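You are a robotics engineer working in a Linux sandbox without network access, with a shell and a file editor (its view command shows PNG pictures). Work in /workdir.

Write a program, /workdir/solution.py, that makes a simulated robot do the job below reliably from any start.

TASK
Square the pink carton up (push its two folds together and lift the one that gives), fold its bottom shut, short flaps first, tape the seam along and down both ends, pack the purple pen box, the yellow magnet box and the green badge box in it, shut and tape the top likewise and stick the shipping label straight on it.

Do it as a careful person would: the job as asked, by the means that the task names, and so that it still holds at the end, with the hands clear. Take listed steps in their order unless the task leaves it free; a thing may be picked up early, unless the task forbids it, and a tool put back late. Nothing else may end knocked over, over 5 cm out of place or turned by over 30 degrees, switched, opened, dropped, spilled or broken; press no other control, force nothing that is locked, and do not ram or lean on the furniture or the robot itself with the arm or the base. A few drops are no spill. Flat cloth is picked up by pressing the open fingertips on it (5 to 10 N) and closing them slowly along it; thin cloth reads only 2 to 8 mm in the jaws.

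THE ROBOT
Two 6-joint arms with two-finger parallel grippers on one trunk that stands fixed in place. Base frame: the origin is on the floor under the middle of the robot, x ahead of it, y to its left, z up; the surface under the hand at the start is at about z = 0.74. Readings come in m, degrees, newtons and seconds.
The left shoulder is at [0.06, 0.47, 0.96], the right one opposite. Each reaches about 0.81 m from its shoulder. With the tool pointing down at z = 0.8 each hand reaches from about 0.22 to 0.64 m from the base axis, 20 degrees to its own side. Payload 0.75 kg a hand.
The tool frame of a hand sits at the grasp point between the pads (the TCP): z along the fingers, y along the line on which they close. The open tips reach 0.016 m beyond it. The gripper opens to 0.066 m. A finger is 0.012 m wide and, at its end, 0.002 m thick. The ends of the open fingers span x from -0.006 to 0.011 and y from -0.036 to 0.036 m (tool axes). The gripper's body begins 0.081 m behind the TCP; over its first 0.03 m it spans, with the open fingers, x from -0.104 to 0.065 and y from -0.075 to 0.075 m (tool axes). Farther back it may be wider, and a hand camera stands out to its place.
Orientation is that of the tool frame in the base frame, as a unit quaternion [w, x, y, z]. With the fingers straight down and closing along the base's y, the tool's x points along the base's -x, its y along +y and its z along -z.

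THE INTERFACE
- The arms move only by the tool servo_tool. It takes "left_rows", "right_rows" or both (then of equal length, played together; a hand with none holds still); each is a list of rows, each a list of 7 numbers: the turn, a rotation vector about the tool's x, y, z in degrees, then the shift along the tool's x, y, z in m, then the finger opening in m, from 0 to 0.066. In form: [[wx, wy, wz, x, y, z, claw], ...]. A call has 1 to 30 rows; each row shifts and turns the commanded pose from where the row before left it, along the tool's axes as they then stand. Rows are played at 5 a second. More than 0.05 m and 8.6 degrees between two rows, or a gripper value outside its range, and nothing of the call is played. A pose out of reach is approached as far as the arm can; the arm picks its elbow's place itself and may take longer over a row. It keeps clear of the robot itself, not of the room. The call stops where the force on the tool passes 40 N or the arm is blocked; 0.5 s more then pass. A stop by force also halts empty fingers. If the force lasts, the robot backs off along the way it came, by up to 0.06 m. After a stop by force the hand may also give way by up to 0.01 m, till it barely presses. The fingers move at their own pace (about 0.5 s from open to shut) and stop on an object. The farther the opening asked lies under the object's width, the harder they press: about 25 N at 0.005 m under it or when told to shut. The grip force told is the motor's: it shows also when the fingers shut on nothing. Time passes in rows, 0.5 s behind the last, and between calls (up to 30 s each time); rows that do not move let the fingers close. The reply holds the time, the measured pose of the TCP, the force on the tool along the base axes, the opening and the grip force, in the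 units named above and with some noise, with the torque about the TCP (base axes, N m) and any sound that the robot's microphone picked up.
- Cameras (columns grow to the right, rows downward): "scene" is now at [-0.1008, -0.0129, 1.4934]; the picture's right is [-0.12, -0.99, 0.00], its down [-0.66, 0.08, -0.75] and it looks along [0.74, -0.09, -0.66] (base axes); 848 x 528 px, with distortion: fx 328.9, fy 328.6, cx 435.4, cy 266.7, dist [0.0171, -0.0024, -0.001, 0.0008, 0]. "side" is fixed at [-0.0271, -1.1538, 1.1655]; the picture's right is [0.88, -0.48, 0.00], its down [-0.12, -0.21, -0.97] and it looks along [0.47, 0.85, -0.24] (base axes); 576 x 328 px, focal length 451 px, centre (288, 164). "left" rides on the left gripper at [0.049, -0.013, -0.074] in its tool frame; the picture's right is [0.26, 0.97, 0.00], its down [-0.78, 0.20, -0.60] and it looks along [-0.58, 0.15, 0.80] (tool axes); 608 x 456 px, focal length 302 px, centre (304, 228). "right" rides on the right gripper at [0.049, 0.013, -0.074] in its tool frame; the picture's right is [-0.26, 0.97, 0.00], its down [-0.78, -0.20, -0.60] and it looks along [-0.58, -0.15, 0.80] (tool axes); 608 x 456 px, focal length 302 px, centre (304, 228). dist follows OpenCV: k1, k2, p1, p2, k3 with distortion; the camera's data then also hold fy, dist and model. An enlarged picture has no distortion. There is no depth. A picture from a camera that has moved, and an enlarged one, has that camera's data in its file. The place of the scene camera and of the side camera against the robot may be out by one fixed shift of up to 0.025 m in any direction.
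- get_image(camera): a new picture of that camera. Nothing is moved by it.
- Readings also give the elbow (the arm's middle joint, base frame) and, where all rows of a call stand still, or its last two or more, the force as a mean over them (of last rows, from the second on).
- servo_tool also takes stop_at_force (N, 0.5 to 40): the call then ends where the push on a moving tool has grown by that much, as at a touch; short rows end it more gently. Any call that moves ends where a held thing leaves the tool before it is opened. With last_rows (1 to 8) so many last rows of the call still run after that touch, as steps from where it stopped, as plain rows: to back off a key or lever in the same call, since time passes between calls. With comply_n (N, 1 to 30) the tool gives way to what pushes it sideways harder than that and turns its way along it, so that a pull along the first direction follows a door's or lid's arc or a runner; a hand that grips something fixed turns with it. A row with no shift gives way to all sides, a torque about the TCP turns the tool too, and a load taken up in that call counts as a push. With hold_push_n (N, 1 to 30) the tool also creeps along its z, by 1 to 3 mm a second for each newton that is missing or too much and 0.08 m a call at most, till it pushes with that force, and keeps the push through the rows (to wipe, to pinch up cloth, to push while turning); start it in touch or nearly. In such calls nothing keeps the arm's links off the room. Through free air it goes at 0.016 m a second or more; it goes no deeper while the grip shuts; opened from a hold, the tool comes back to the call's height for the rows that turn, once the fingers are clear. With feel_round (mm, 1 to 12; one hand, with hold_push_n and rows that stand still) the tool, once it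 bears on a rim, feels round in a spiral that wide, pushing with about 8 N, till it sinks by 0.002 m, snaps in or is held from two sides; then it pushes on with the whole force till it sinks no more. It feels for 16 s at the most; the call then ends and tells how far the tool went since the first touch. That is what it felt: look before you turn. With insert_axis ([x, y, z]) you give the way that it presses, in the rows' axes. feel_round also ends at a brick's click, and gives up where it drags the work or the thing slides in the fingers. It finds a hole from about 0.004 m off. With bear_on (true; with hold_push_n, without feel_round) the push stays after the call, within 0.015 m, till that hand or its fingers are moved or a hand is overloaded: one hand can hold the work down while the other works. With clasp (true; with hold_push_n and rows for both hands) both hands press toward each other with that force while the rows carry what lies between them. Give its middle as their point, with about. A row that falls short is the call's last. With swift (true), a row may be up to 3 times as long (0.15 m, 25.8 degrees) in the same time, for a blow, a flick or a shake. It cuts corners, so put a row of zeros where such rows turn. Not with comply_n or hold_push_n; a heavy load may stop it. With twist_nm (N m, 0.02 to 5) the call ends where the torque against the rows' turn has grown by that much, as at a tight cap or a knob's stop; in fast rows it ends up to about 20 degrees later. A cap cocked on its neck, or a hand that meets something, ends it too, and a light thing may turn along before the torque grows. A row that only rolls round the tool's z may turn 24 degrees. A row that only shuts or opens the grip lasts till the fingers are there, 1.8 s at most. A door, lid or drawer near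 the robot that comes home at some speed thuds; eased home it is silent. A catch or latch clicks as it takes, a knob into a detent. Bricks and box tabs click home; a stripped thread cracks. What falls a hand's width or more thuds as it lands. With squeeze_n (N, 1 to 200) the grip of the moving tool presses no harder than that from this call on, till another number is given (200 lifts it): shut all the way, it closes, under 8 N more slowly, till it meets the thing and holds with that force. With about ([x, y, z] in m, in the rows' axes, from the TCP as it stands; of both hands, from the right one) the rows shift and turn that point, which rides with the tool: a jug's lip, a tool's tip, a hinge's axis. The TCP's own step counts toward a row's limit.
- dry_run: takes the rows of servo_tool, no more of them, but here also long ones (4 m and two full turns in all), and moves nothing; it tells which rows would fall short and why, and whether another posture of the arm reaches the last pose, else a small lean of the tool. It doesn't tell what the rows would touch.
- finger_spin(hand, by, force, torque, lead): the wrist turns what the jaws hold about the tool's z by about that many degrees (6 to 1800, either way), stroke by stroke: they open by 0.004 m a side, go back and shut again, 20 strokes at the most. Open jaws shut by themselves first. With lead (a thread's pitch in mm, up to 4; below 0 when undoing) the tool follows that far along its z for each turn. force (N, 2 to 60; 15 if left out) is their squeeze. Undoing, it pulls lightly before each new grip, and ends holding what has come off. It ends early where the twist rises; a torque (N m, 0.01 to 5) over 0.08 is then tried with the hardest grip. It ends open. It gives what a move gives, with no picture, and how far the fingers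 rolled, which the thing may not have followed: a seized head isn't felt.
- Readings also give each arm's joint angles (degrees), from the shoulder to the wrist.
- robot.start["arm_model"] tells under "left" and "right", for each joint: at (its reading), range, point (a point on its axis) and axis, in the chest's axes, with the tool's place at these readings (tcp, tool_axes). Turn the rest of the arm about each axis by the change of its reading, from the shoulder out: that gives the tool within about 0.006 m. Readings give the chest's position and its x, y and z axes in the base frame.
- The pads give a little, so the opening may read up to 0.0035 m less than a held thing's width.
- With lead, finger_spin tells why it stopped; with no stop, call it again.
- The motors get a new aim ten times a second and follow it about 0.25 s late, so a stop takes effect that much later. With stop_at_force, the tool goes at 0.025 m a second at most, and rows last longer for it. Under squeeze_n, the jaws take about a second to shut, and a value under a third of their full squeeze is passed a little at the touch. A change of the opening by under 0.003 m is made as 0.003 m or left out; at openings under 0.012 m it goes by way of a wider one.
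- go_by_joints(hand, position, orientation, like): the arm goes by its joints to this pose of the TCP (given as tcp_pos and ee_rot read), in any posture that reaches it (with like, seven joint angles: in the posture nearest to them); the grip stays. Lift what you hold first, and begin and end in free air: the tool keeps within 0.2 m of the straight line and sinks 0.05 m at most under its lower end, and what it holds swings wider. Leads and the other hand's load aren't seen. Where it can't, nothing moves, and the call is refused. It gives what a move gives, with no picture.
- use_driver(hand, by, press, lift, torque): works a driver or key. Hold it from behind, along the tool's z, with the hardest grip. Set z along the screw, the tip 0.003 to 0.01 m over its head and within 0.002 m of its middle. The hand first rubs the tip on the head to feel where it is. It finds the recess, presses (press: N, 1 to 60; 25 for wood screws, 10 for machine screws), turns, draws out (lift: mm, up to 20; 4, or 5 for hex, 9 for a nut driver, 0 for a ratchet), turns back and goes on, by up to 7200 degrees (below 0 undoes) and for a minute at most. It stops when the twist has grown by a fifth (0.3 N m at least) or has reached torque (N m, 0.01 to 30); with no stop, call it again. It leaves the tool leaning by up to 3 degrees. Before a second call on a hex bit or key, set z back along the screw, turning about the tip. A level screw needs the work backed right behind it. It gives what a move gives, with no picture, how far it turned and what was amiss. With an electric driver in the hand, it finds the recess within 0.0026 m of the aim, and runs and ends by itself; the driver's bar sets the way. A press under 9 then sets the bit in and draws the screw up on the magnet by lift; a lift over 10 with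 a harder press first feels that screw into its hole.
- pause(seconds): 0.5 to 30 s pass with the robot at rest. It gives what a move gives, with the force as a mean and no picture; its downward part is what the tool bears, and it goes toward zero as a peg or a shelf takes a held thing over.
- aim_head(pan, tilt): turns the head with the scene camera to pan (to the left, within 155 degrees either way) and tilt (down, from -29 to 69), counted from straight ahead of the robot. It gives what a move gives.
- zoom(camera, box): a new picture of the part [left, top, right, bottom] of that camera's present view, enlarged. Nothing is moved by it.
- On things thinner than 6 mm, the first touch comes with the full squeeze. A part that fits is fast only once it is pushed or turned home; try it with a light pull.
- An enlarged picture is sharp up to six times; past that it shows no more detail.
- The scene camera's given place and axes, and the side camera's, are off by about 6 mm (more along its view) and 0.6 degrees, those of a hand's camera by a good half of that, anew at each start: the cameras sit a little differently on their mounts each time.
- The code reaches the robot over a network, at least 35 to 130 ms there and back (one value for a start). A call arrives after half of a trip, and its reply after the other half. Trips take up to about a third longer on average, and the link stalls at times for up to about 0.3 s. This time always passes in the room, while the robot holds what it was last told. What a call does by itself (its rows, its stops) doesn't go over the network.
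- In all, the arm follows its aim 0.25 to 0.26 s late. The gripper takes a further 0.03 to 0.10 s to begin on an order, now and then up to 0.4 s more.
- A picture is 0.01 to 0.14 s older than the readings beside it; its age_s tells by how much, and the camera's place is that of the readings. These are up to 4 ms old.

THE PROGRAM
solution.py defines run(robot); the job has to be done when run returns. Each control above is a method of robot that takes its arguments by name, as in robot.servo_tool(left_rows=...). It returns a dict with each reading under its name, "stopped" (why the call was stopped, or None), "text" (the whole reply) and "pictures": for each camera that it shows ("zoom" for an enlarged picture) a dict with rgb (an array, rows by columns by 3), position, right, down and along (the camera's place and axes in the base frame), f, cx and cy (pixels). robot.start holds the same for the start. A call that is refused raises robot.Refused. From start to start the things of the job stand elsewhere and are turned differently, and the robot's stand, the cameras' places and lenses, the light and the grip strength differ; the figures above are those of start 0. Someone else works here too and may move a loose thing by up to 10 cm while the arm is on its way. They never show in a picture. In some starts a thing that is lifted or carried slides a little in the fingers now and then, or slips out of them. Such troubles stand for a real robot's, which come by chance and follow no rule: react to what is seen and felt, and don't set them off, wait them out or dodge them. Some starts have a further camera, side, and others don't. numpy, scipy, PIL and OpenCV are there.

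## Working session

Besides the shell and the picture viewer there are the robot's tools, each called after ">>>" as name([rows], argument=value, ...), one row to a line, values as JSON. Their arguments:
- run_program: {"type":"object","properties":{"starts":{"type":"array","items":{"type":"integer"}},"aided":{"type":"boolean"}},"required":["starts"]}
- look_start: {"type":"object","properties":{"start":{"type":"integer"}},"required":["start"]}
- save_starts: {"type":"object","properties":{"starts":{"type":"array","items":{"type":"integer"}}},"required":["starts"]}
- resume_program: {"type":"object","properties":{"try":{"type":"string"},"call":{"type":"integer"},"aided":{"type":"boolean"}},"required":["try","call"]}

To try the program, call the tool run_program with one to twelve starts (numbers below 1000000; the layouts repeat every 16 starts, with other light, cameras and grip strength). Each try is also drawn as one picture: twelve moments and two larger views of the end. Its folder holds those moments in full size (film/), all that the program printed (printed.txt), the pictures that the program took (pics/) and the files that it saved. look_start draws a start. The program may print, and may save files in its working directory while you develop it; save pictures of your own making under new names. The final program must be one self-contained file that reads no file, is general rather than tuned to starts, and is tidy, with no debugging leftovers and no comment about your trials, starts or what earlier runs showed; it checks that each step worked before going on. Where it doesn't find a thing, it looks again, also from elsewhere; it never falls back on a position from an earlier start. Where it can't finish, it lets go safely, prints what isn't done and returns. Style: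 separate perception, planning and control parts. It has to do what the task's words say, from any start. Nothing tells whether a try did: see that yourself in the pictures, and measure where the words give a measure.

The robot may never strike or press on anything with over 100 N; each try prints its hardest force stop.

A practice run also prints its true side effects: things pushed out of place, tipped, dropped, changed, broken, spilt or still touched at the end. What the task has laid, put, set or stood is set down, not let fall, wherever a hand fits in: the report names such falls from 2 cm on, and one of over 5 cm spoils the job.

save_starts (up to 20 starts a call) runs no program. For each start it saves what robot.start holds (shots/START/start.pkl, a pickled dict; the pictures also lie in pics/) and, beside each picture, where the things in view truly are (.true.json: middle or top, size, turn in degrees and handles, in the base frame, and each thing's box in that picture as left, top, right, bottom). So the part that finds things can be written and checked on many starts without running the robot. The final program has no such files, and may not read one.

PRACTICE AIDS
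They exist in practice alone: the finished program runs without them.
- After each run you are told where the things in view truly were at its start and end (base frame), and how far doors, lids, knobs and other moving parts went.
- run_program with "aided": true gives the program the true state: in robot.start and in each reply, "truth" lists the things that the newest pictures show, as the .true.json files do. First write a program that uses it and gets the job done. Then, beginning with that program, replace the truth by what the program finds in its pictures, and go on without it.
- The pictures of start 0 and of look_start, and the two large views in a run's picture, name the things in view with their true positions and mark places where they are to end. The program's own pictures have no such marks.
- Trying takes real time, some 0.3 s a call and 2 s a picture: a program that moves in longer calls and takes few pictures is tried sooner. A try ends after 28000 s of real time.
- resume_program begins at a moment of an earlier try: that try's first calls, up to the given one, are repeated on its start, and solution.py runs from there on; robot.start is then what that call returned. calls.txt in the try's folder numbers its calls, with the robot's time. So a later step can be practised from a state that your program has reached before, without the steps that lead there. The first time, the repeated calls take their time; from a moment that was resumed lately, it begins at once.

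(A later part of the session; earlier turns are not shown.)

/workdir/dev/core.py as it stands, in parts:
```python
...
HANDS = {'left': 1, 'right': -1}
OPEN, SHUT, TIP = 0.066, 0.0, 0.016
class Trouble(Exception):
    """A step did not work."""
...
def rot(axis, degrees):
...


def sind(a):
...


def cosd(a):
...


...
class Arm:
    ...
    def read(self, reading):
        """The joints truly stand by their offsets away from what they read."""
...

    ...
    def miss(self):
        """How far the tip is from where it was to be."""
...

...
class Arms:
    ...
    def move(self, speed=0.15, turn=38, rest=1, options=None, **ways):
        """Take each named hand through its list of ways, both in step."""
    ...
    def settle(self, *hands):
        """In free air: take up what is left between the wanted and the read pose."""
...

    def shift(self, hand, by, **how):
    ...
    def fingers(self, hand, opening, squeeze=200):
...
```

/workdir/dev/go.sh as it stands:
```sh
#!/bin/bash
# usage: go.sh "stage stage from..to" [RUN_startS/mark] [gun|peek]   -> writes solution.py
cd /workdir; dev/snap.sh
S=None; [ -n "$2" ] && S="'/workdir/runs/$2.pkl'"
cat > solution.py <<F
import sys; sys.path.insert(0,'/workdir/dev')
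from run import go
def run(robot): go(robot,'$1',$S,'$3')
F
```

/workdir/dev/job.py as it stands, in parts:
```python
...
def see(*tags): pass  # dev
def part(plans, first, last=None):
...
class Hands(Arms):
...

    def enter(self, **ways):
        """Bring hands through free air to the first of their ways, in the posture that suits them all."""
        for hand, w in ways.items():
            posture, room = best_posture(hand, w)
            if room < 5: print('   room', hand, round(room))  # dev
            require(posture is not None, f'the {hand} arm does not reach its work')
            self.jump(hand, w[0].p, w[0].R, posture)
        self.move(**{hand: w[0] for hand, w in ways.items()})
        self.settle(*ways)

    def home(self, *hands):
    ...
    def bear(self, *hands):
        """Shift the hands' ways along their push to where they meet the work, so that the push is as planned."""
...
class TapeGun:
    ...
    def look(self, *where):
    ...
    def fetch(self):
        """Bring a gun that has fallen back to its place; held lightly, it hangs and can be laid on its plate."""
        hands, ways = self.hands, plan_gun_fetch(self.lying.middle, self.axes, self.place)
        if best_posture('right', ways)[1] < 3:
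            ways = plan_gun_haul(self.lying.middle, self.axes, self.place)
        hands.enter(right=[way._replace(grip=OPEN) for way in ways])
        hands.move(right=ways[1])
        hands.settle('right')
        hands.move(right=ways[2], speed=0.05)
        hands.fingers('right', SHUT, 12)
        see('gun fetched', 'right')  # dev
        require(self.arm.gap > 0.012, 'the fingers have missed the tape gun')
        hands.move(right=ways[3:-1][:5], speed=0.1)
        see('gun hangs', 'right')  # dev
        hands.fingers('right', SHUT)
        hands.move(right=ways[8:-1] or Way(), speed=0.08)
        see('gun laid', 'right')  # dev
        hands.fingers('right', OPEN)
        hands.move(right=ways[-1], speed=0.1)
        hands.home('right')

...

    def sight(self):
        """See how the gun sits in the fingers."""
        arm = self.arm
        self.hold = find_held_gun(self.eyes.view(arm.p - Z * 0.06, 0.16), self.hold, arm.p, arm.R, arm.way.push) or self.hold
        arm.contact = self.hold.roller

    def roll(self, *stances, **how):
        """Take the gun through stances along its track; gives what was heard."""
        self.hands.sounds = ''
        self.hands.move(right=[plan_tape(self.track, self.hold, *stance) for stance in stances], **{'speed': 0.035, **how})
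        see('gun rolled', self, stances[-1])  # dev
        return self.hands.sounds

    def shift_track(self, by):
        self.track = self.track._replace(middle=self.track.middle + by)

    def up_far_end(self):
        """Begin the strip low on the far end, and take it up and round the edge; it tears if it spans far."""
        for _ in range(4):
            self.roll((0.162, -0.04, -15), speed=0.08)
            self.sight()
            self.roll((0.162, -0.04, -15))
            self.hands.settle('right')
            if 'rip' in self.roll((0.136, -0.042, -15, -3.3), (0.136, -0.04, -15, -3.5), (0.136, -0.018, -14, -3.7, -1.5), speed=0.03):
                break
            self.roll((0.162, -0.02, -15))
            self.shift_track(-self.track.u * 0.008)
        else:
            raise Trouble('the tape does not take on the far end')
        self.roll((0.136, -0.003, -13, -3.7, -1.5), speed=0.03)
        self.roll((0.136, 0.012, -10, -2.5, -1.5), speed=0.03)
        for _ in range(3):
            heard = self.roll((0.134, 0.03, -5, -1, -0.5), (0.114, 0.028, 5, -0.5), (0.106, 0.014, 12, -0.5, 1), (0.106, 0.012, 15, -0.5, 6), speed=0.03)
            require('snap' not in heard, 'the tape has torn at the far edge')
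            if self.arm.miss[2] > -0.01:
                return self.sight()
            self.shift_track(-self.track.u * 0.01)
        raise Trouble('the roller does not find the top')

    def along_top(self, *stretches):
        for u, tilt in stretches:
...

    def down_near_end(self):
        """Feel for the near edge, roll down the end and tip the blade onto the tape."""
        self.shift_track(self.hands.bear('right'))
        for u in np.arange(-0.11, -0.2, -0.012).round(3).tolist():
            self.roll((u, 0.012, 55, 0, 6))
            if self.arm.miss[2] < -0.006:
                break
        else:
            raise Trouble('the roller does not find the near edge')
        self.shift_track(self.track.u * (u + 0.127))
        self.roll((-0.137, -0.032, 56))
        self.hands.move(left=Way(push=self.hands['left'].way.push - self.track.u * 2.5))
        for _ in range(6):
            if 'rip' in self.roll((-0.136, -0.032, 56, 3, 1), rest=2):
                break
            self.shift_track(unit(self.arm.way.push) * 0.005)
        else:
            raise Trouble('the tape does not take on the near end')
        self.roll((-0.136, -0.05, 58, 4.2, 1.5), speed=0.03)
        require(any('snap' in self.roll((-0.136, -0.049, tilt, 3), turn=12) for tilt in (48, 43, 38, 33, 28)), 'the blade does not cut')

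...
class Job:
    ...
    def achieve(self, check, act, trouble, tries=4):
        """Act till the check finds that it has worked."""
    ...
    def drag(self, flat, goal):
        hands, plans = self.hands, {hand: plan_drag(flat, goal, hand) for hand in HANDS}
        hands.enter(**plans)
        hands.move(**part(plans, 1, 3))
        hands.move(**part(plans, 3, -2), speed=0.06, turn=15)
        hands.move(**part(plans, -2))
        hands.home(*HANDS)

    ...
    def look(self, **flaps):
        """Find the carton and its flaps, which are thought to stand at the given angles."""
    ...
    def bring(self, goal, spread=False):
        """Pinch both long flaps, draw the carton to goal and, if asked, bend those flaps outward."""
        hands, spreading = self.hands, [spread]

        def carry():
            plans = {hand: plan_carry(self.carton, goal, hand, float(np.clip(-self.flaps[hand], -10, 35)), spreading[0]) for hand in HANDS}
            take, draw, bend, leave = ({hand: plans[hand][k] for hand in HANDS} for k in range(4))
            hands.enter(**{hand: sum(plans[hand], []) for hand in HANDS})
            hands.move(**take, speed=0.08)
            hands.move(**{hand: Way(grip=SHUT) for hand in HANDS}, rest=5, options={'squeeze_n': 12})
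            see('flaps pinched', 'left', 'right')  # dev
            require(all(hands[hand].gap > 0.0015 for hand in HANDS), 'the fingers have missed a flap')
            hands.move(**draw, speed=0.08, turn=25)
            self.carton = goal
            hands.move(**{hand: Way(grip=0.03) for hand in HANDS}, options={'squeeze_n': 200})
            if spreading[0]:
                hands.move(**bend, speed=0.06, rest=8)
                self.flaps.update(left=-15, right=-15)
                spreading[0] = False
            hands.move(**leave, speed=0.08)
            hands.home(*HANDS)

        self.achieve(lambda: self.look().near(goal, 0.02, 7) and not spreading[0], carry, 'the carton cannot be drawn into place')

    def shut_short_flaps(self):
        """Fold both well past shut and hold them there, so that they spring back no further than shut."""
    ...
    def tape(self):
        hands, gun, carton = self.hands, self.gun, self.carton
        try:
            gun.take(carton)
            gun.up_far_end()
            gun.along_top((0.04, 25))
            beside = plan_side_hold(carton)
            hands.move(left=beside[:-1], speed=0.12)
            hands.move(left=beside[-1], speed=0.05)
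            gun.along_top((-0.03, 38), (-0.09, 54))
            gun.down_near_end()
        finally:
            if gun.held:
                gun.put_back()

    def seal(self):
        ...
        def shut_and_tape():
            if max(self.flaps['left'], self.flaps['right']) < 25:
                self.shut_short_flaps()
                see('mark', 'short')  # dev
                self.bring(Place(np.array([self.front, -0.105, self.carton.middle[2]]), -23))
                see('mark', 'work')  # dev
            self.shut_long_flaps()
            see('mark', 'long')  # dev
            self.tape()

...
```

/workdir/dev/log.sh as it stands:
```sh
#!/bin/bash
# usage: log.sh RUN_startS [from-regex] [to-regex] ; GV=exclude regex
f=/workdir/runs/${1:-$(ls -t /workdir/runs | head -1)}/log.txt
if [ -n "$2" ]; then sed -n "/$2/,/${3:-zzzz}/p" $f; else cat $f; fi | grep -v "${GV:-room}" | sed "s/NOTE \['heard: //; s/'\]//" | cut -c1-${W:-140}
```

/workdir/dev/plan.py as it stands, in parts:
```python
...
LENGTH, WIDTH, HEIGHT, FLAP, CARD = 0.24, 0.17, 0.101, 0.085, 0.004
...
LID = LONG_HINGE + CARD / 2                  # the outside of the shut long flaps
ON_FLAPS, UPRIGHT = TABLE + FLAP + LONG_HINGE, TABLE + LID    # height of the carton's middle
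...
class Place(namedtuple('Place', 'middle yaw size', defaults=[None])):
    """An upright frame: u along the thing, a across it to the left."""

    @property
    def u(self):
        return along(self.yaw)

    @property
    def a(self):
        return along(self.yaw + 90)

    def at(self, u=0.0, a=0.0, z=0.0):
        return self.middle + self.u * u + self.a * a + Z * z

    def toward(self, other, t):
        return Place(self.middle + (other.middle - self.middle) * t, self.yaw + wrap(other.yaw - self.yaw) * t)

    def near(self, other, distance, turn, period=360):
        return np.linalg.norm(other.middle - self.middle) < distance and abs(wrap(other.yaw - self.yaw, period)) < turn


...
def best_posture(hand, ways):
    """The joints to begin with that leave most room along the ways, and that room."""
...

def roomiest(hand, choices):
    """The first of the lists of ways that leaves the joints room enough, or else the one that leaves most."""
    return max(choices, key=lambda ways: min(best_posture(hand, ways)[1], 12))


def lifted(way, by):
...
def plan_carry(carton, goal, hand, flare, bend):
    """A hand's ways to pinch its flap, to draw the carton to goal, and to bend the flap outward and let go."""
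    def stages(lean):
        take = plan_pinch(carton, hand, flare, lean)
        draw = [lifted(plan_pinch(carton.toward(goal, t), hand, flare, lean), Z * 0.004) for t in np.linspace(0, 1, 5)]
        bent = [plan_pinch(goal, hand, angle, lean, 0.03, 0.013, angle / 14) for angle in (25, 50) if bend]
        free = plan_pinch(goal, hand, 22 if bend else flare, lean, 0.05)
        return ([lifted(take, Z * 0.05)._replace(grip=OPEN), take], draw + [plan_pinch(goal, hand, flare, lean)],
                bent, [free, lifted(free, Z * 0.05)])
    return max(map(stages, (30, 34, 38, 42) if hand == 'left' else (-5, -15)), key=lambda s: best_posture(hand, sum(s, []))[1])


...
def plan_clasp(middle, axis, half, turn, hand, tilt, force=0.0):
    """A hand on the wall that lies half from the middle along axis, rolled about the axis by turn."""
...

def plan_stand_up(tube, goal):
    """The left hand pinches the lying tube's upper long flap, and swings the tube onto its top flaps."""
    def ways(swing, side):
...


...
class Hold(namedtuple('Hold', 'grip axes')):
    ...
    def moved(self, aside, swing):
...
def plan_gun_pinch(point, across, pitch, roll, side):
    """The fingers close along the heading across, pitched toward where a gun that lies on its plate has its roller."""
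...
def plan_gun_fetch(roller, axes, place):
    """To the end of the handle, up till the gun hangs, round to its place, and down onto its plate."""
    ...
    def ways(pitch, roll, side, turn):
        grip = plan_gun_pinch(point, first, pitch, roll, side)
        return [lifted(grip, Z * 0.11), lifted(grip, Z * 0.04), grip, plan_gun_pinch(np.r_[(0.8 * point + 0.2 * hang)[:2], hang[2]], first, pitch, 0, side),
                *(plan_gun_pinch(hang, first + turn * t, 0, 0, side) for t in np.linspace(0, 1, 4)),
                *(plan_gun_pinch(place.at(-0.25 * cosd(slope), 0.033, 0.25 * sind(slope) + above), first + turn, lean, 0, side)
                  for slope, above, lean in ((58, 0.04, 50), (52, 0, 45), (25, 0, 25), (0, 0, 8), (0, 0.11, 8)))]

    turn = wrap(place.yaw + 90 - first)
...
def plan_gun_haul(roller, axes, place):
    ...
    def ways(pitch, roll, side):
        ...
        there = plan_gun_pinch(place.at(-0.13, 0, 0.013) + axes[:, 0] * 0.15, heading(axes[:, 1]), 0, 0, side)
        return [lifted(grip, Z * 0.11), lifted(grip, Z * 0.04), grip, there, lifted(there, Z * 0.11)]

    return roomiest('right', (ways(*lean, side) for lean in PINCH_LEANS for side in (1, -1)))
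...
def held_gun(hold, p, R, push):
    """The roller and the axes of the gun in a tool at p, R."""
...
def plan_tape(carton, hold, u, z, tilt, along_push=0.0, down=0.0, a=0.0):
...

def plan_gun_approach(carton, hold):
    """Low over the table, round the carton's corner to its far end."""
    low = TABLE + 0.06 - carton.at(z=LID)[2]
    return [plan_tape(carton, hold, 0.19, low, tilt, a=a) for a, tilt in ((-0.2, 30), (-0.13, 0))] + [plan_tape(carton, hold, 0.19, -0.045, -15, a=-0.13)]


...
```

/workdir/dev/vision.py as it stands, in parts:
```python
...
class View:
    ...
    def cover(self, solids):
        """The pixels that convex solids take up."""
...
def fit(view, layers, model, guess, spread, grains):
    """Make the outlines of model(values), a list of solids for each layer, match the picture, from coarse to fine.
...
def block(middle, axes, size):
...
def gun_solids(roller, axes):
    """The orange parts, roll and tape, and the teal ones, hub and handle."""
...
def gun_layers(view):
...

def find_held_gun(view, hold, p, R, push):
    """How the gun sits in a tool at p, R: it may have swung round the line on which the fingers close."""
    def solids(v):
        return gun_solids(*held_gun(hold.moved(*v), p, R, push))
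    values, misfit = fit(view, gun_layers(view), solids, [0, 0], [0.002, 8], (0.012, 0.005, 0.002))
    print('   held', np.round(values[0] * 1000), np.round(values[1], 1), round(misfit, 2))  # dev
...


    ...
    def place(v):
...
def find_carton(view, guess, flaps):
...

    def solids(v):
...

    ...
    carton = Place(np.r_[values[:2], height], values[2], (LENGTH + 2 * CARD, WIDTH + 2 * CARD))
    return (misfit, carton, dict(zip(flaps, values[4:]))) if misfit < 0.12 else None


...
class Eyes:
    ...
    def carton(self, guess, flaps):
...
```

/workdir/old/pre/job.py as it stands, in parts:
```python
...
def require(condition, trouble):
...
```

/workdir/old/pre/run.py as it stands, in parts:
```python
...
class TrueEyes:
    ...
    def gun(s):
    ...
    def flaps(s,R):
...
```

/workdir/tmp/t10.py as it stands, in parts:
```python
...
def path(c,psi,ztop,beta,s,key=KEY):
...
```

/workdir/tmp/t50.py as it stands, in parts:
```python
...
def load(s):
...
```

```bash
cd /workdir; python3 - <<'E'
def sub(f,a,b):
    s=open(f).read(); assert s.count(a)==1,(f,a,s.count(a)); open(f,'w').write(s.replace(a,b))
V='dev/vision.py'; J='dev/job.py'; P='dev/plan.py'
sub(P,'''def roomiest(hand, choices):
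    """The first of the lists of ways that leaves the joints room enough, or else the one that leaves most."""
    return max(choices, key=lambda ways: min(best_posture(hand, ways)[1], 12))
''','''def in_a_row(plan):
    """A plan is a list of ways, or a tuple of such lists, one for each stage."""
    return sum(plan, []) if isinstance(plan, tuple) else plan


def roomiest(hand, plans):
    """The first plan that leaves the joints room enough, or else the one that leaves most."""
    best = None
    for plan in plans:
        room = best_posture(hand, in_a_row(plan))[1]
        if best is None or room > best[0]:
            best = room, plan
        if room >= 12:
            break
    return best[1]
''')
sub(P,"    return max(map(stages, (30, 34, 38, 42) if hand == 'left' else (-5, -15)), key=lambda s: best_posture(hand, sum(s, []))[1])",
"    return roomiest(hand, map(stages, (30, 34, 38, 42) if hand == 'left' else (-5, -15)))")
sub(P,'''        return [lifted(grip, Z * 0.11), lifted(grip, Z * 0.04), grip, plan_gun_pinch(np.r_[(0.8 * point + 0.2 * hang)[:2], hang[2]], first, pitch, 0, side),
                *(plan_gun_pinch(hang, first + turn * t, 0, 0, side) for t in np.linspace(0, 1, 4)),
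                *(plan_gun_pinch(place.at(-0.25 * cosd(slope), 0.033, 0.25 * sind(slope) + above), first + turn, lean, 0, side)
                  for slope, above, lean in ((58, 0.04, 50), (52, 0, 45), (25, 0, 25), (0, 0, 8), (0, 0.11, 8)))]
''','''        return ([lifted(grip, Z * above) for above in (0.11, 0.04, 0)],
                [plan_gun_pinch(np.r_[(0.8 * point + 0.2 * hang)[:2], hang[2]], first, pitch, 0, side)]
                + [plan_gun_pinch(hang, first + turn * t, 0, 0, side) for t in np.linspace(0, 1, 4)],
                [plan_gun_pinch(place.at(-0.25 * cosd(slope), 0.033, 0.25 * sind(slope) + above), first + turn, lean, 0, side)
                 for slope, above, lean in ((58, 0.04, 50), (52, 0, 45), (25, 0, 25), (0, 0, 8))])
''')
sub(P,"        return [lifted(grip, Z * 0.11), lifted(grip, Z * 0.04), grip, there, lifted(there, Z * 0.11)]\n","        return [lifted(grip, Z * above) for above in (0.11, 0.04, 0)], [grip], [there]\n")
s=open(J).read(); a=s.index("        hands, ways = self.hands, plan_gun_fetch("); b=s.index("    @property\n    def held")
s=s[:a]+'''        hands, plans = self.hands, (plan(self.lying.middle, self.axes, self.place) for plan in (plan_gun_fetch, plan_gun_haul))
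        down, carry, lay = plan = next((plan for plan in plans if best_posture('right', in_a_row(plan))[1] > 3), (None,) * 3)
        require(down is not None, 'the tape gun lies out of reach')
        hands.fingers('right', OPEN)
        hands.enter(right=plan)
        hands.move(right=down[1])
        hands.settle('right')
        hands.move(right=down[2], speed=0.05)
        hands.fingers('right', SHUT, 12)
        see('gun fetched', 'right')  # dev
        require(self.arm.gap > 0.012, 'the fingers have missed the tape gun')
        hands.move(right=carry, speed=0.1)
        see('gun hangs', 'right')  # dev
        hands.fingers('right', SHUT)
        hands.move(right=lay, speed=0.08)
        see('gun laid', 'right')  # dev
        hands.fingers('right', OPEN)
        hands.shift('right', Z * 0.11, speed=0.1)
        hands.home('right')

'''+s[b:]
s=s.replace('''    def enter(self, **ways):
        """Bring hands through free air to the first of their ways, in the posture that suits them all."""
        for hand, w in ways.items():
''','''    def enter(self, **plans):
        """Bring hands through free air to the first of their ways, in the posture that suits them all."""
        ways = {hand: in_a_row(plan) for hand, plan in plans.items()}
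        for hand, w in ways.items():
''').replace("hands.enter(**{hand: sum(plans[hand], []) for hand in HANDS})","hands.enter(**plans)")
open(J,'w').write(s)
E
python3 tmp/t72.py | head -3; sed -i 's/best_posture(.right.,w)/best_posture("right",in_a_row(w))/; s/best_posture(.right.,plan_gun_haul(r,ax,place))/best_posture("right",in_a_row(plan_gun_haul(r,ax,place)))/' tmp/t72.py;  python3 tmp/t72.py | head -3; dev/go.sh "withdraw seal2 stick_label" 103_start32/long2 gun,peek
```

```text
[ 0.88 -0.55] -43 180 handle [ 0.67 -0.41] 14 0 0.1s
[ 0.62 -0.51] -165 0 handle [ 0.87 -0.47] -90 12 0.1s
[ 0.67 -0.24] 38 0 handle [ 0.45 -0.37] 20 0 0.0sTraceback (most recent call last):
  File "/workdir/tmp/t72.py", line 8, in <module>
    w=plan_gun_fetch(r,ax,place); a=best_posture('right',w)[1]
                                    ~~~~~~~~~~~~^^^^^^^^^^^
  File "/workdir/dev/plan.py", line 58, in best_posture
    q = inverse(hand, ways[0].p, ways[0].R, np.array([0, 0, 90, 0, 60, 0]))
                      ^^^^^^^^^
AttributeError: 'list' object has no attribute 'p'
```

>>> resume_program(try="103_start32", call=422, aided=true)

```text
start 32: the program ran to its end; ended at 1069 s after 168 calls; force stops 0; side effects: none; picture: runs/105_start32/film.png
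truly, at the start (base frame, m): pink carton middle [0.484, -0.11, 0.742], turned -94.0 degrees; purple pen box middle [0.449, 0.227, 0.755], turned 104.0 degrees; pink carton inside top [0.44, -0.107, 0.828], turned -94.0 degrees; yellow magnet box middle [0.347, 0.117, 0.756], turned 147.0 degrees; green badge box middle [0.484, 0.087, 0.758], turned -165.0 degrees; shipping label middle [0.653, 0.113, 0.815], turned -112.0 degrees; pink carton front bottom flap middle [0.39, -0.104, 0.742], turned to 0.0 degrees (shut 90.0, open 0.0); pink carton left bottom flap middle [0.397, -0.069, 0.749], turned to 0.0 degrees (shut 90.0, open 0.0); pink carton back bottom flap middle [0.379, -0.274, 0.752], turned to 0.0 degrees (shut 90.0, open 0.0); pink carton right bottom flap middle [0.381, -0.309, 0.745], turned to -0.0 degrees (shut 90.0, open 0.0); pink carton left wall middle [0.486, -0.075, 0.749], turned to 2.0 degrees (shut 90.0, open 0.0); pink carton back wall middle [0.473, -0.28, 0.752], turned to 178.0 degrees (shut 90.0, open 0.0); pink carton right wall middle [0.47, -0.315, 0.745], turned to 2.0 degrees (shut 90.0, open 0.0); pink carton left top flap middle [0.576, -0.081, 0.749], turned to 0.0 degrees (shut 90.0, open 0.0); pink carton front top flap middle [0.578, -0.117, 0.742], turned to 0.0 degrees (shut 90.0, open 0.0); pink carton back top flap middle [0.566, -0.286, 0.752], turned to 0.0 degrees (shut 90.0, open 0.0)
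truly, at the end (base frame, m): pink carton middle [0.395, -0.178, 0.792], turned 146.0 degrees; green badge box middle [0.474, -0.082, 0.764], turned 147.0 degrees; shipping label middle [0.653, 0.113, 0.815], turned -112.0 degrees; teal tape gun middle [0.487, -0.513, 0.769], turned 8.0 degrees; pink carton front top flap middle [0.414, -0.15, 0.869], turned to 53.5 degrees (shut 90.0, open 0.0); pink carton left top flap middle [0.505, -0.15, 0.835], turned to 96.1 degrees (shut 90.0, open 0.0)
truly, parts that move: pink carton front bottom flap turns from 90 (shut) to 0 (open) degrees: 0 at the start, 0 to 90 on the way, 90 at the end; pink carton left bottom flap turns from 90 (shut) to 0 (open) degrees: 0 at the start, 0 to 89.8 on the way, 89.7 at the end; pink carton back bottom flap turns from 90 (shut) to 0 (open) degrees: 0 at the start, 0 to 0 on the way, 0 at the end; pink carton right bottom flap turns from 90 (shut) to 0 (open) degrees: -0 at the start, -0 to 89.7 on the way, 89.7 at the end; pink carton left wall turns from 90 (shut) to 0 (open) degrees: 2 at the start, 2 to 87.8 on the way, 87.7 at the end; pink carton back wall turns from 90 (shut) to 0 (open) degrees: 178 at the start, 92.2 to 178 on the way, 92.3 at the end; pink carton right wall turns from 90 (shut) to 0 (open) degrees: 2 at the start, 2 to 87.8 on the way, 87.7 at the end; pink carton left top flap turns from 90 (shut) to 0 (open) degrees: 0 at the start, 0 to 96.3 on the way, 96.1 at the end
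/workdir/dev/cart.py:17: UserWarning: Optimal rotation is not uniquely or poorly defined for the given sets of vectors.
  R=Rot.align_vectors(B-B.mean(0),A-A.mean(0))[0].as_matrix(); c=B.mean(0)-R@A.mean(0)
Setback: the tape has torn
Setback: the left arm does not reach [0.483 0.015 0.915]
Setback: the left arm does not reach [0.495 0.025 0.915]
Setback: the left arm does not reach [0.497 0.024 0.923]
Setback: the left arm does not reach [0.508 0.037 0.923]
TROUBLE seal2 the seam is not taped
MARK long3 call 467 t 843
```

```bash
cd /workdir; cut -c1-150 runs/105_start32/log.txt | head -90
```

```text
MARK withdraw call 426 t 760
   gun misfit 0 0.4 [  0.679  -0.418 -57.823]
   gun misfit 180 0.17 [  0.684  -0.415 -45.608]
   gun fetched   R [ 681 -407  755] miss [-1  2 -1] F [-1  0  1] gap 24.5 call 435
     true gun fetched [ 410 -102  792] hd 160 e [ 0. -0. -1.] th 88 bt:53 ft:53 lb:90 lt:96
   gun hangs     R [ 439 -535 1032] miss [-2  1 -6] F [ 4  0 -3] gap 22.0 call 438
     true gun hangs [383 -98 792] hd 180 e [ 0.  0. -1.] th 90 ft:53
   gun laid      R [ 387 -546  755] miss [ 3 -1  2] F [-4  2  8] gap 21.7 call 441
     true gun laid [ 410 -102  792] hd 160 e [ 0.  0. -1.] th 88 ft:53 lt:96
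   gun misfit 0 0.18 [ 0.402 -0.538  6.637]
   call 447   carton [0.033] [398. -99.] [-20.  90.  57.  55.  85.  86.]
     true  [383 -98 792] hd 180 e [ 0.  0. -1.] th 90 ft:53
   first flap    L [316 -48 850] miss [-4 -7  5] F [ 0 -1 13] gap 13.9 call 453
   first flap    R [ 366 -122  847] miss [-3 -2 -1] F [-6 -6 18] gap 39.4 call 453
     true first flap [ 410 -102  792] hd 160 e [-0. -0. -1.] th 88 bt:90 fb:90 ft:90 lb:90 lt:96 rt:91
   call 455   carton [0.028] [ 399. -100.] [-20.  90.  92.  90.  85.  86.]
     true  [ 410 -102  792] hd 160 e [-0. -0. -1.] th 88 bt:90 fb:90 ft:90 lb:90 lt:96 rt:91
   second flap   L [408 -70 850] miss [3 1 1] F [ 1 -1 11] gap 40.3 call 457
   second flap   R [ 367 -121  848] miss [-3 -2  0] F [-4 -3 16] gap 39.4 call 457
     true second flap [ 410 -101  792] hd 160 e [-0. -0. -1.] th 88 bt:90 fb:90 ft:90 lb:90 lt:96 rt:91
   call 460   carton [0.023] [399. -98.] [-19.  90.  94.  91.  85.  86.]
     true  [ 410 -101  792] hd 160 e [-0. -0. -1.] th 88 bt:90 fb:90 ft:90 lb:90 lt:96 rt:91
   straddle      L [328 -74 850] miss [ 0 -1 -1] F [ 0  1 13] gap 66.0 call 465
     true straddle [ 410 -101  792] hd 160 e [-0. -0. -1.] th 88 bt:90 fb:90 ft:89 lb:90 lt:96 rt:90
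   call 467   carton [0.045] [399. -98.] [-20.  90.  95.  91.  85.  86.]
     true  [ 410 -101  792] hd 160 e [-0. -0. -1.] th 88 bt:90 fb:90 ft:89 lb:90 lt:96 rt:90
MARK long3 call 467 t 843
   gun misfit 0 0.17 [ 0.402 -0.538  6.698]
   gun misfit 0 0.18 [ 0.402 -0.538  6.855]
   gun gripped   R [ 435 -532  747] miss [-1 -1 -2] F [0 0 3] gap 22.3 call 474
     true gun gripped [ 411 -101  792] hd 160 e [ 0.  0. -1.] th 88 bt:90 ft:89 lt:96 rt:90
   roll (0.162,-0.04,-15) miss [-5  4  5] track [0 0 0] F [-4 -3 -2] gap 22 call 478 true [152  10 -30] tilt -16 roll -3 mv [12  1]
   held 1.0 1.1 0.27
   roll (0.162,-0.04,-15) miss [-3  5  4] track [0 0 0] F [-2 -1 -4] gap 22 call 481 true [152   6 -31] tilt -16 roll -1 mv [12  1]
   NOTE rip
   roll (0.136,-0.018,-14,-3.7,-1.5) miss [-2  2 -4] track [0 0 0] F [ 8  3 -6] gap 24 call 484 true [135  11 -24] tilt -12 roll -3 mv [12  1]
   NOTE rip
   roll (0.136,-0.003,-13,-3.7,-1.5) miss [-2  3 -4] track [0 0 0] F [ 9  2 -7] gap 24 call 486 true [134  13  -8] tilt -12 roll -3 mv [12  1]
   roll (0.136,0.012,-10,-2.5,-1.5) miss [-12   6  -4] track [0 0 0] F [ 5  3 -6] gap 24 call 488 true [130  17   5] tilt -9 roll -3 mv [12  1]
   roll (0.106,0.012,15,-0.5,6) miss [3 3 2] track [0 0 0] F [3 3 4] gap 22 call 490 true [105  20  12] tilt 15 roll -5 mv [12  1]
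   held 1.0 5.8 0.21
   bear ('right',) -2
   roll (0.04,0.012,25,0,6) miss [6 1 3] track [0 0 0] F [3 3 3] gap 22 call 493 true [43 17 12] tilt 26 roll -4 mv [12  1]
   bear ('right',) -3
   bear ('right',) 0
   NOTE snap
   roll (-0.03,0.012,38,0,6) miss [6 1 2] track [0 0 3] F [3 2 2] gap 22 call 498 true [-27  18  12] tilt 38 roll -4 mv [12  1]
   gun laid      R [ 418 -536  747] miss [-2  0 -2] F [1 1 3] gap 22.0 call 507
     true gun laid [ 401 -130  792] hd 146 e [ 0.  0. -1.] th 88 ft:43 lt:96
Setback: the tape has torn
     true setback call 512 [ 401 -130  792] hd 146 e [ 0.  0. -1.] th 88 ft:43 lt:96
   gun misfit 0 0.17 [ 0.386 -0.536  6.856]
   call 516   carton [0.037] [ 390. -128.] [-34.  90. 102.  44.  85.  86.]
     true  [ 401 -130  792] hd 146 e [ 0.  0. -1.] th 88 ft:43 lt:96
   room left 2
   first flap    L [322 -59 849] miss [-6 -6  4] F [-4  5 14] gap 13.6 call 522
   first flap    R [ 364 -142  865] miss [ 6 -1 17] F [-11 -14  30] gap 39.4 call 522
     true first flap [ 409 -120  792] hd 145 e [-0.  0. -1.] th 88 bt:90 ft:68 lt:96 rb:90 rt:90
   call 524   carton [0.028] [ 399. -118.] [-34.  90. 104.  76.  85.  86.]
     true  [ 409 -120  792] hd 145 e [-0.  0. -1.] th 88 bt:90 ft:68 lt:96 rb:90 rt:90
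Setback: the left arm does not reach [0.483 0.015 0.915]
     true setback call 526 [ 409 -120  792] hd 145 e [ 0.  0. -1.] th 88 bt:53 ft:90 lb:90 lt:96 rt:90
   gun misfit 0 0.17 [ 0.386 -0.536  6.936]
   call 534   carton [0.033] [ 401. -118.] [-34.  90. 110.  55.  85.  86.]
     true  [ 411 -121  792] hd 146 e [ 0.  0. -1.] th 88 ft:54 lt:96
   room left 0
   first flap    L [336 -48 849] miss [-3 -4  4] F [-3  6 15] gap 13.0 call 540
   first flap    R [ 375 -133  864] miss [ 7 -2 16] F [-12 -13  30] gap 40.0 call 540
     true first flap [ 421 -110  792] hd 146 e [-0.  0. -1.] th 88 bt:90 ft:68 lt:96 rb:90 rt:90
   call 542   carton [0.028] [ 411. -109.] [-34.  90. 112.  78.  85.  86.]
     true  [ 421 -110  792] hd 146 e [-0.  0. -1.] th 88 bt:90 ft:68 lt:96 rb:90 rt:90
Setback: the left arm does not reach [0.495 0.025 0.915]
     true setback call 544 [ 420 -112  792] hd 145 e [ 0. -0. -1.] th 88 bt:53 ft:90 lb:90 lt:96 rt:90
   gun misfit 0 0.17 [ 0.387 -0.536  6.895]
   call 552   carton [0.035] [ 413. -111.] [-34.  90. 118.  55.  85.  86.]
     true  [ 424 -115  792] hd 146 e [ 0.01  0.   -1.  ] th 90 ft:54 lt:96
   room left -5
   first flap    L [348 -40 849] miss [-3 -5  4] F [-1  1 12] gap 14.3 call 558
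   first flap    R [ 378 -126  847] miss [-2 -3 -1] F [-7 -7 17] gap 39.4 call 558
     true first flap [ 424 -113  792] hd 146 e [-0.  0. -1.] th 88 bt:90 ft:90 lt:96 rb:90 rt:90
   call 560   carton [0.021] [ 415. -112.] [-35.  90. 119.  90.  85.  86.]
     true  [ 424 -113  792] hd 146 e [-0.  0. -1.] th 88 bt:90 ft:90 lt:96 rb:90 rt:90
Setback: the left arm does not reach [0.497 0.024 0.923]
     true setback call 562 [ 424 -113  792] hd 146 e [-0. -0. -1.] th 88 bt:53 ft:90 lb:90 lt:96 rt:90
   gun misfit 0 0.17 [ 0.387 -0.536  6.931]
   call 570   carton [0.035] [ 418. -110.] [-34.  90. 119.  55.  85.  86.]
     true  [ 430 -114  792] hd 146 e [ 0.01  0.   -1.  ] th 90 ft:54 lt:96
   room left -10
   first flap    L [352 -41 849] miss [-5 -6  4] F [-3  4 13] gap 13.0 call 576
   first flap    R [ 391 -124  864] miss [ 5 -1 16] F [-10 -12  28] gap 39.7 call 576
```

```bash
cd /workdir; python3 - <<'E'
def sub(f,a,b):
    s=open(f).read(); assert s.count(a)==1,(f,a,s.count(a)); open(f,'w').write(s.replace(a,b))
V='dev/vision.py'; J='dev/job.py'; P='dev/plan.py'
s=open(J).read(); a=s.index("    def sight(self):"); b=s.index("    def down_near_end(self):")
s=s[:a]+'''    def sight(self):
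        """See how the gun sits in the fingers."""
        arm = self.arm
        view = self.eyes.view(arm.p - Z * 0.06, 0.16)
        self.hold = find_held_gun(view, self.track, self.hold, arm.p, arm.R, arm.way.push) or self.hold
        arm.contact = self.hold.roller

    def roll(self, *stances, **how):
        """Take the gun through stances along its track; gives what was heard."""
        self.hands.sounds = ''
        self.hands.move(right=[plan_tape(self.track, self.hold, *stance) for stance in stances], **{'speed': 0.035, **how})
        see('gun rolled', self, stances[-1])  # dev
        return self.hands.sounds

    def takes(self, *stances, **how):
        """Whether the tape is heard to unroll on the way."""
        heard = self.roll(*stances, **how)
        require('snap' not in heard, 'the tape has torn')
        return 'rip' in heard

    def shift_track(self, by):
        self.track = self.track._replace(middle=self.track.middle + by)

    def up_far_end(self):
        """Begin the strip low on the far end, and take it up and round the edge; it tears if it spans far."""
        self.shift_track(self.track.u * (0 if self.track.middle[2] > UPRIGHT else 0.005) - self.track.a * 0.005)
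        for _ in range(4):
            self.roll((0.162, -0.044, -15), speed=0.08)
            self.sight()
            self.roll((0.162, -0.044, -15))
            self.hands.settle('right')
            if 'rip' in self.roll((0.136, -0.046, -15, -3.3), (0.136, -0.044, -15, -3.5), (0.136, -0.015, -14, -3.7, -1.5), speed=0.03):
                break
            self.roll((0.162, -0.02, -15))
            self.shift_track(-self.track.u * 0.007)
        else:
            raise Trouble('the tape does not take on the far end')
        self.takes((0.136, -0.003, -13, -3.7, -1.5), (0.136, 0.012, -10, -2.5, -1.5), (0.134, 0.03, -5, -1, -0.5), speed=0.03)
        self.shift_track(self.track.a * 0.005)
        for _ in range(3):
            taken = self.land(0.106)
            if self.arm.miss[2] > -0.01:
                return taken or self.land_again(0.106)
            self.shift_track(-self.track.u * 0.01)
        raise Trouble('the roller does not find the top')

    def land(self, u, aside=0.0, force=6):
        """Lift the roller, aim it and set it on the seam; steered under load, the gun would swing in the fingers."""
        tilt = top_tilt(u)
        taken = self.takes((u + 0.008, 0.028, tilt - 6, -0.5, 0, aside))
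        self.sight()
        return self.takes((u + 0.006, 0.028, tilt - 5, -0.5, 0, aside), (u, 0.014, tilt - 2, -0.5, 1, aside),
                          (u, 0.012, tilt, -0.5, force, aside), speed=0.03) or taken

    def land_again(self, u):
        self.shift_track(self.track.a * next((aside for aside in (0, -0.01, 0.01, 0) if self.land(u, aside, 8)), 0))

    def along_top(self, *stops):
        for u in stops:
            self.shift_track(self.hands.bear('right'))
            if not self.takes((u, 0.012, top_tilt(u), 0, 6)):
                self.land_again(u)

'''+s[b:]
s=s.replace("gun.along_top((0.04, 25))","gun.along_top(0.068, 0.03)").replace("gun.along_top((-0.03, 38), (-0.09, 54))","gun.along_top(-0.01, -0.05, -0.09)")
s=s.replace('''        self.achieve(lambda: self.look().near(goal, 0.02, 7) and not spreading[0], carry, 'the carton cannot be drawn into place')
''','''        def slide():
            plans = {hand: plan_slide(self.carton, goal, hand) for hand in HANDS}
            hands.enter(**plans)
            hands.move(**part(plans, 1, 2))
            hands.move(**part(plans, 2, -2), speed=0.05, turn=20)
            self.carton = goal
            hands.move(**part(plans, -2), speed=0.1)
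            hands.home(*HANDS)

        self.achieve(lambda: self.look().near(goal, 0.02, 7) and not spreading[0], lambda: slide() if self.long_flaps_in() else carry(),
                     'the carton cannot be drawn into place')

    def long_flaps_in(self):
        return max(self.flaps['left'], self.flaps['right']) > 25
''')
s=s.replace('''"""Pinch both long flaps, draw the carton to goal and, if asked, bend those flaps outward."""''','''"""Draw the carton to goal by its long flaps and, if asked, bend them outward; by its walls where they lean in."""''')
s=s.replace('''            if max(self.flaps['left'], self.flaps['right']) < 25:
                self.shut_short_flaps()
                see('mark', 'short')  # dev
                self.bring(Place(np.array([self.front, -0.105, self.carton.middle[2]]), -23))
                see('mark', 'work')  # dev
''','''            if not self.long_flaps_in():
                self.shut_short_flaps()
                see('mark', 'short')  # dev
            self.bring(Place(np.array([self.front, -0.105, self.carton.middle[2]]), -23))
            see('mark', 'work')  # dev
''')
open(J,'w').write(s)
sub(P,"def plan_stand_up(tube, goal):",'''def plan_slide(carton, goal, hand):
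    """Clasp the carton by its long walls, and slide it to goal."""
    def on(share, off, above, force=0.0):
        place = carton.toward(goal, share)
        return plan_clasp(place.at(z=0.012 + above), -place.a, WIDTH / 2 + CARD + off, 0, hand, 20, force)
    return [on(0, 0.07, 0.15), on(0, 0.03, 0), *(on(share, 0, 0, 5) for share in (0, 0.5, 1)), on(1, 0.03, 0), on(1, 0.07, 0.15)]


def plan_stand_up(tube, goal):''')
sub(P,"def plan_gun_approach(carton, hold):",'''def top_tilt(u):
    return float(np.interp(u, (-0.09, -0.03, 0.04, 0.106), (54, 38, 25, 15)))


def plan_gun_approach(carton, hold):''')
sub(P,"[plan_tape(carton, hold, 0.19, -0.045, -15, a=-0.13)]","[plan_tape(carton, hold, 0.19, -0.044, -15, a=-0.13)]")
sub(V,'''def find_held_gun(view, hold, p, R, push):
    """How the gun sits in a tool at p, R: it may have swung round the line on which the fingers close."""
    def solids(v):
        return gun_solids(*held_gun(hold.moved(*v), p, R, push))
    values, misfit = fit(view, gun_layers(view), solids,''','''def find_held_gun(view, carton, hold, p, R, push):
    """How the gun sits in a tool at p, R: it may have swung round the line on which the fingers close."""
    def solids(v):
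        return gun_solids(*held_gun(hold.moved(*v), p, R, push))
    (orange, known), teal = gun_layers(view)
    clear = view.cover([block(carton.at(z=LID - 0.03), rot(Z, carton.yaw), [LENGTH + 0.02, 0.064, 0.06])]) == 0
    values, misfit = fit(view, [(orange & clear, known & clear), teal], solids,''')
sub(V,"    return (misfit, carton, dict(zip(flaps, values[4:]))) if","    return (misfit, carton, dict(zip(flaps, np.minimum(values[4:], 95)))) if")
E
cat > tmp/t73.py <<'E'
import sys; sys.path.insert(0,'/workdir/dev')
from job import *
for front in (.4,.425):
  for h in (UPRIGHT,ON_FLAPS):
    goal=Place(np.array([front,-.105,h]),-23)
    print(front,round(h,2),[[round(best_posture(hand,plan_slide(Place(goal.middle+[dx,dy,0],-23+dyaw),goal,hand))[1]) for hand in HANDS] for dx,dy,dyaw in ((0,-.03,-12),(.03,0,-20),(0,.03,20),(-.03,-.04,0),(.03,-.04,-30))])
E
python3 tmp/t73.py
dev/go.sh "withdraw seal2 stick_label" 103_start32/long2 gun
```

```text
0.4 0.79 [[-90, 15], [-90, 20], [7, 27], [7, 20], [-90, 15]]
0.4 0.88 [[-90, 19], [-90, 11], [17, 30], [17, 22], [-90, 14]]
0.425 0.79 [[-90, 20], [-90, 23], [2, 30], [2, 25], [-90, 18]]
0.425 0.88 [[-90, 23], [-90, 15], [11, 17], [11, 14], [-90, 11]]
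```

```bash
cd /workdir; python3 - <<'E'
P='dev/plan.py'
s=open(P).read(); a=s.index("    def on(share, off, above, force=0.0):"); b=s.index("def plan_stand_up")
s=s[:a]+'''    def ways(tilt):
        def on(share, off, above, force=0.0):
            place = carton.toward(goal, share)
            return plan_clasp(place.at(-0.05, 0, 0.012 + above), -place.a, WIDTH / 2 + CARD + off, 0, hand, tilt, force)
        return [on(0, 0.035, 0.13), on(0, 0.025, 0), *(on(share, 0, 0, 5) for share in (0, 0.5, 1)), on(1, 0.025, 0), on(1, 0.035, 0.13)]
    return roomiest(hand, map(ways, (20, 32, 44)))


'''+s[b:]
open(P,'w').write(s)
E
python3 tmp/t73.py
```

```text
0.4 0.79 [[8, 16], [-90, 23], [15, 23], [15, 15], [-90, 23]]
0.4 0.88 [[9, 17], [-90, 19], [26, 24], [26, 15], [-90, 24]]
0.425 0.79 [[-3, 19], [-90, 28], [17, 28], [16, 19], [-90, 25]]
0.425 0.88 [[-90, 21], [-90, 18], [22, 29], [22, 20], [-90, 24]]
```

>>> resume_program(try="103_start32", call=422, aided=true)

```text
start 32: the program ran to its end; ended at 997 s after 168 calls; force stops 0; side effects: none; picture: runs/106_start32/film.png
truly, at the start (base frame, m): pink carton middle [0.484, -0.11, 0.742], turned -94.0 degrees; purple pen box middle [0.449, 0.227, 0.755], turned 104.0 degrees; pink carton inside top [0.44, -0.107, 0.828], turned -94.0 degrees; yellow magnet box middle [0.347, 0.117, 0.756], turned 147.0 degrees; green badge box middle [0.484, 0.087, 0.758], turned -165.0 degrees; shipping label middle [0.653, 0.113, 0.815], turned -112.0 degrees; pink carton front bottom flap middle [0.39, -0.104, 0.742], turned to 0.0 degrees (shut 90.0, open 0.0); pink carton left bottom flap middle [0.397, -0.069, 0.749], turned to 0.0 degrees (shut 90.0, open 0.0); pink carton back bottom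 flap middle [0.379, -0.274, 0.752], turned to 0.0 degrees (shut 90.0, open 0.0); pink carton right bottom flap middle [0.381, -0.309, 0.745], turned to -0.0 degrees (shut 90.0, open 0.0); pink carton left wall middle [0.486, -0.075, 0.749], turned to 2.0 degrees (shut 90.0, open 0.0); pink carton back wall middle [0.473, -0.28, 0.752], turned to 178.0 degrees (shut 90.0, open 0.0); pink carton right wall middle [0.47, -0.315, 0.745], turned to 2.0 degrees (shut 90.0, open 0.0); pink carton left top flap middle [0.576, -0.081, 0.749], turned to 0.0 degrees (shut 90.0, open 0.0); pink carton front top flap middle [0.578, -0.117, 0.742], turned to 0.0 degrees (shut 90.0, open 0.0); pink carton back top flap middle [0.566, -0.286, 0.752], turned to 0.0 degrees (shut 90.0, open 0.0)
truly, at the end (base frame, m): pink carton middle [0.384, -0.184, 0.792], turned 160.0 degrees; green badge box middle [0.442, -0.071, 0.764], turned 161.0 degrees; shipping label middle [0.653, 0.113, 0.815], turned -112.0 degrees; teal tape gun middle [0.52, -0.272, 0.789], turned 168.0 degrees; pink carton front top flap middle [0.395, -0.151, 0.869], turned to 53.5 degrees (shut 90.0, open 0.0)
truly, parts that move: pink carton front bottom flap turns from 90 (shut) to 0 (open) degrees: 0 at the start, 0 to 90 on the way, 90 at the end; pink carton left bottom flap turns from 90 (shut) to 0 (open) degrees: 0 at the start, 0 to 89.8 on the way, 89.7 at the end; pink carton back bottom flap turns from 90 (shut) to 0 (open) degrees: 0 at the start, 0 to 0 on the way, 0 at the end; pink carton right bottom flap turns from 90 (shut) to 0 (open) degrees: -0 at the start, -0 to -0 on the way, -0 at the end; pink carton left wall turns from 90 (shut) to 0 (open) degrees: 2 at the start, 2 to 87.8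 on the way, 87.7 at the end; pink carton back wall turns from 90 (shut) to 0 (open) degrees: 178 at the start, 92.2 to 178 on the way, 92.2 at the end; pink carton right wall turns from 90 (shut) to 0 (open) degrees: 2 at the start, 2 to 87.8 on the way, 87.8 at the end; pink carton left top flap turns from 90 (shut) to 0 (open) degrees: 0 at the start, 0 to 96.3 on the way, 96.3 at the end
/workdir/dev/cart.py:17: UserWarning: Optimal rotation is not uniquely or poorly defined for the given sets of vectors.
  R=Rot.align_vectors(B-B.mean(0),A-A.mean(0))[0].as_matrix(); c=B.mean(0)-R@A.mean(0)
Setback: stopped in row 18 (right hand): the held thing left the tool; the commanded pose is now the measured one
Setback: the fingers have missed the tape gun
Setback: the fingers have missed the tape gun
Setback: the fingers have missed the tape gun
Setback: the fingers have missed the tape gun
TROUBLE seal2 the tape gun cannot be put back
MARK long3 call 462 t 843
```

```bash
cd /workdir; dev/log.sh 106_start32 "MARK long3" | head -70; ls runs/106_start32/pics | tail -40 | grep png | tr '\n' ' '
```

```text
MARK long3 call 462 t 843
   gun misfit 0 0.17 [ 0.402 -0.537  6.972]
   gun misfit 0 0.18 [ 0.402 -0.537  7.125]
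   gun gripped   R [ 436 -532  749] miss [ 0 -1 -1] F [ 0 -1  4] gap 22.6 call 469
   STOP call 471 stopped in row 18 (right hand): the held thing left the tool; the commanded pose is now the measured one
Setback: stopped in row 18 (right hand): the held thing left the tool; the commanded pose is now the measured one
     true setback call 472 [ 410 -101  792] hd 160 e [ 0. -0. -1.] th 88 bt:87 ft:85 lb:90 lt:96 rt:90
   gun misfit 0 0.33 [  0.623  -0.31  146.552]
   gun fetched   R [ 648 -318  768] miss [ 7  3 14] F [ 1  1 11] gap 0.0 call 496
Setback: the fingers have missed the tape gun
     true setback call 499 [ 410 -101  792] hd 160 e [ 0. -0. -1.] th 88 bt:53 ft:54 lb:90 lt:96 rt:89
   gun misfit 0 0.28 [  0.611  -0.303 148.28 ]
   gun fetched   R [ 639 -313  772] miss [10  0 18] F [-1  0 17] gap 0.3 call 521
Setback: the fingers have missed the tape gun
     true setback call 524 [ 410 -101  792] hd 160 e [ 0. -0. -1.] th 88 bt:53 ft:54 lb:90 lt:96 rt:89
   gun misfit 0 0.25 [  0.609  -0.301 148.164]
   gun fetched   R [ 637 -312  771] miss [11  0 17] F [-2 -1 16] gap 0.0 call 546
Setback: the fingers have missed the tape gun
     true setback call 549 [ 410 -101  792] hd 160 e [-0. -0. -1.] th 88 bt:53 fb:90 ft:54 lb:90 lt:96 rt:89
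   gun misfit 0 0.23 [  0.606  -0.302 147.948]
   gun fetched   R [ 633 -314  772] miss [10 -1 18] F [-1  0 19] gap 0.0 call 571
Setback: the fingers have missed the tape gun
     true setback call 574 [ 410 -101  792] hd 160 e [ 0. -0. -1.] th 88 bt:53 ft:54 lb:90 lt:96 rt:89
   gun misfit 0 0.24 [  0.605  -0.3   147.811]
TROUBLE seal2 the tape gun cannot be put back
606_scene.png 607_zoom.png 612_zoom.png 613_zoom.png 615_scene.png 616_zoom.png 618_scene.png 619_zoom.png 620_left.png 621_right.png 631_scene.png 632_zoom.png 637_zoom.png 638_zoom.png 640_scene.png 641_zoom.png 643_scene.png 644_zoom.png 645_left.png 646_right.png 
```

```bash
cd /workdir; python3 - <<'E'
import pickle,glob,cv2
fs=sorted(glob.glob('runs/106_start32/v4[7-9]*.pkl'))
for f in fs:
    d=pickle.load(open(f,'rb')); print(f[-8:],[(t['centre'],t['handles']) for n,t in d['truth'].items() if 'gun' in n]); cv2.imwrite('tmp/'+f[-8:-4]+'.png',d['pic']['rgb'][...,::-1])
E
sed -n '469,475p' runs/106_start32/calls.txt; python3 dev/sheet.py 2 750 $(ls tmp/v4[7-9]*.png | head -4)
```

```text
v472.pkl [([0.533, -0.274, 0.789], [[0.625, -0.289, 0.772]])]
v479.pkl [([0.533, -0.274, 0.789], [[0.625, -0.289, 0.772]])]
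v480.pkl [([0.533, -0.274, 0.789], [[0.625, -0.289, 0.772]])]
v483.pkl [([0.533, -0.274, 0.789], [[0.625, -0.289, 0.772]])]
v486.pkl [([0.533, -0.274, 0.789], [[0.625, -0.289, 0.772]])]
v487.pkl [([0.533, -0.274, 0.789], [[0.625, -0.289, 0.772]])]
v488.pkl [([0.533, -0.274, 0.789], [[0.625, -0.289, 0.772]])]
v499.pkl [([0.526, -0.275, 0.789], [[0.618, -0.294, 0.772]])]
469 853.3 s servo_tool
470 858.5 s servo_tool
471 863.4 s servo_tool
472 863.5 s zoom
473 864.8 s servo_tool
474 867.0 s servo_tool
475 871.0 s go_by_joints
```

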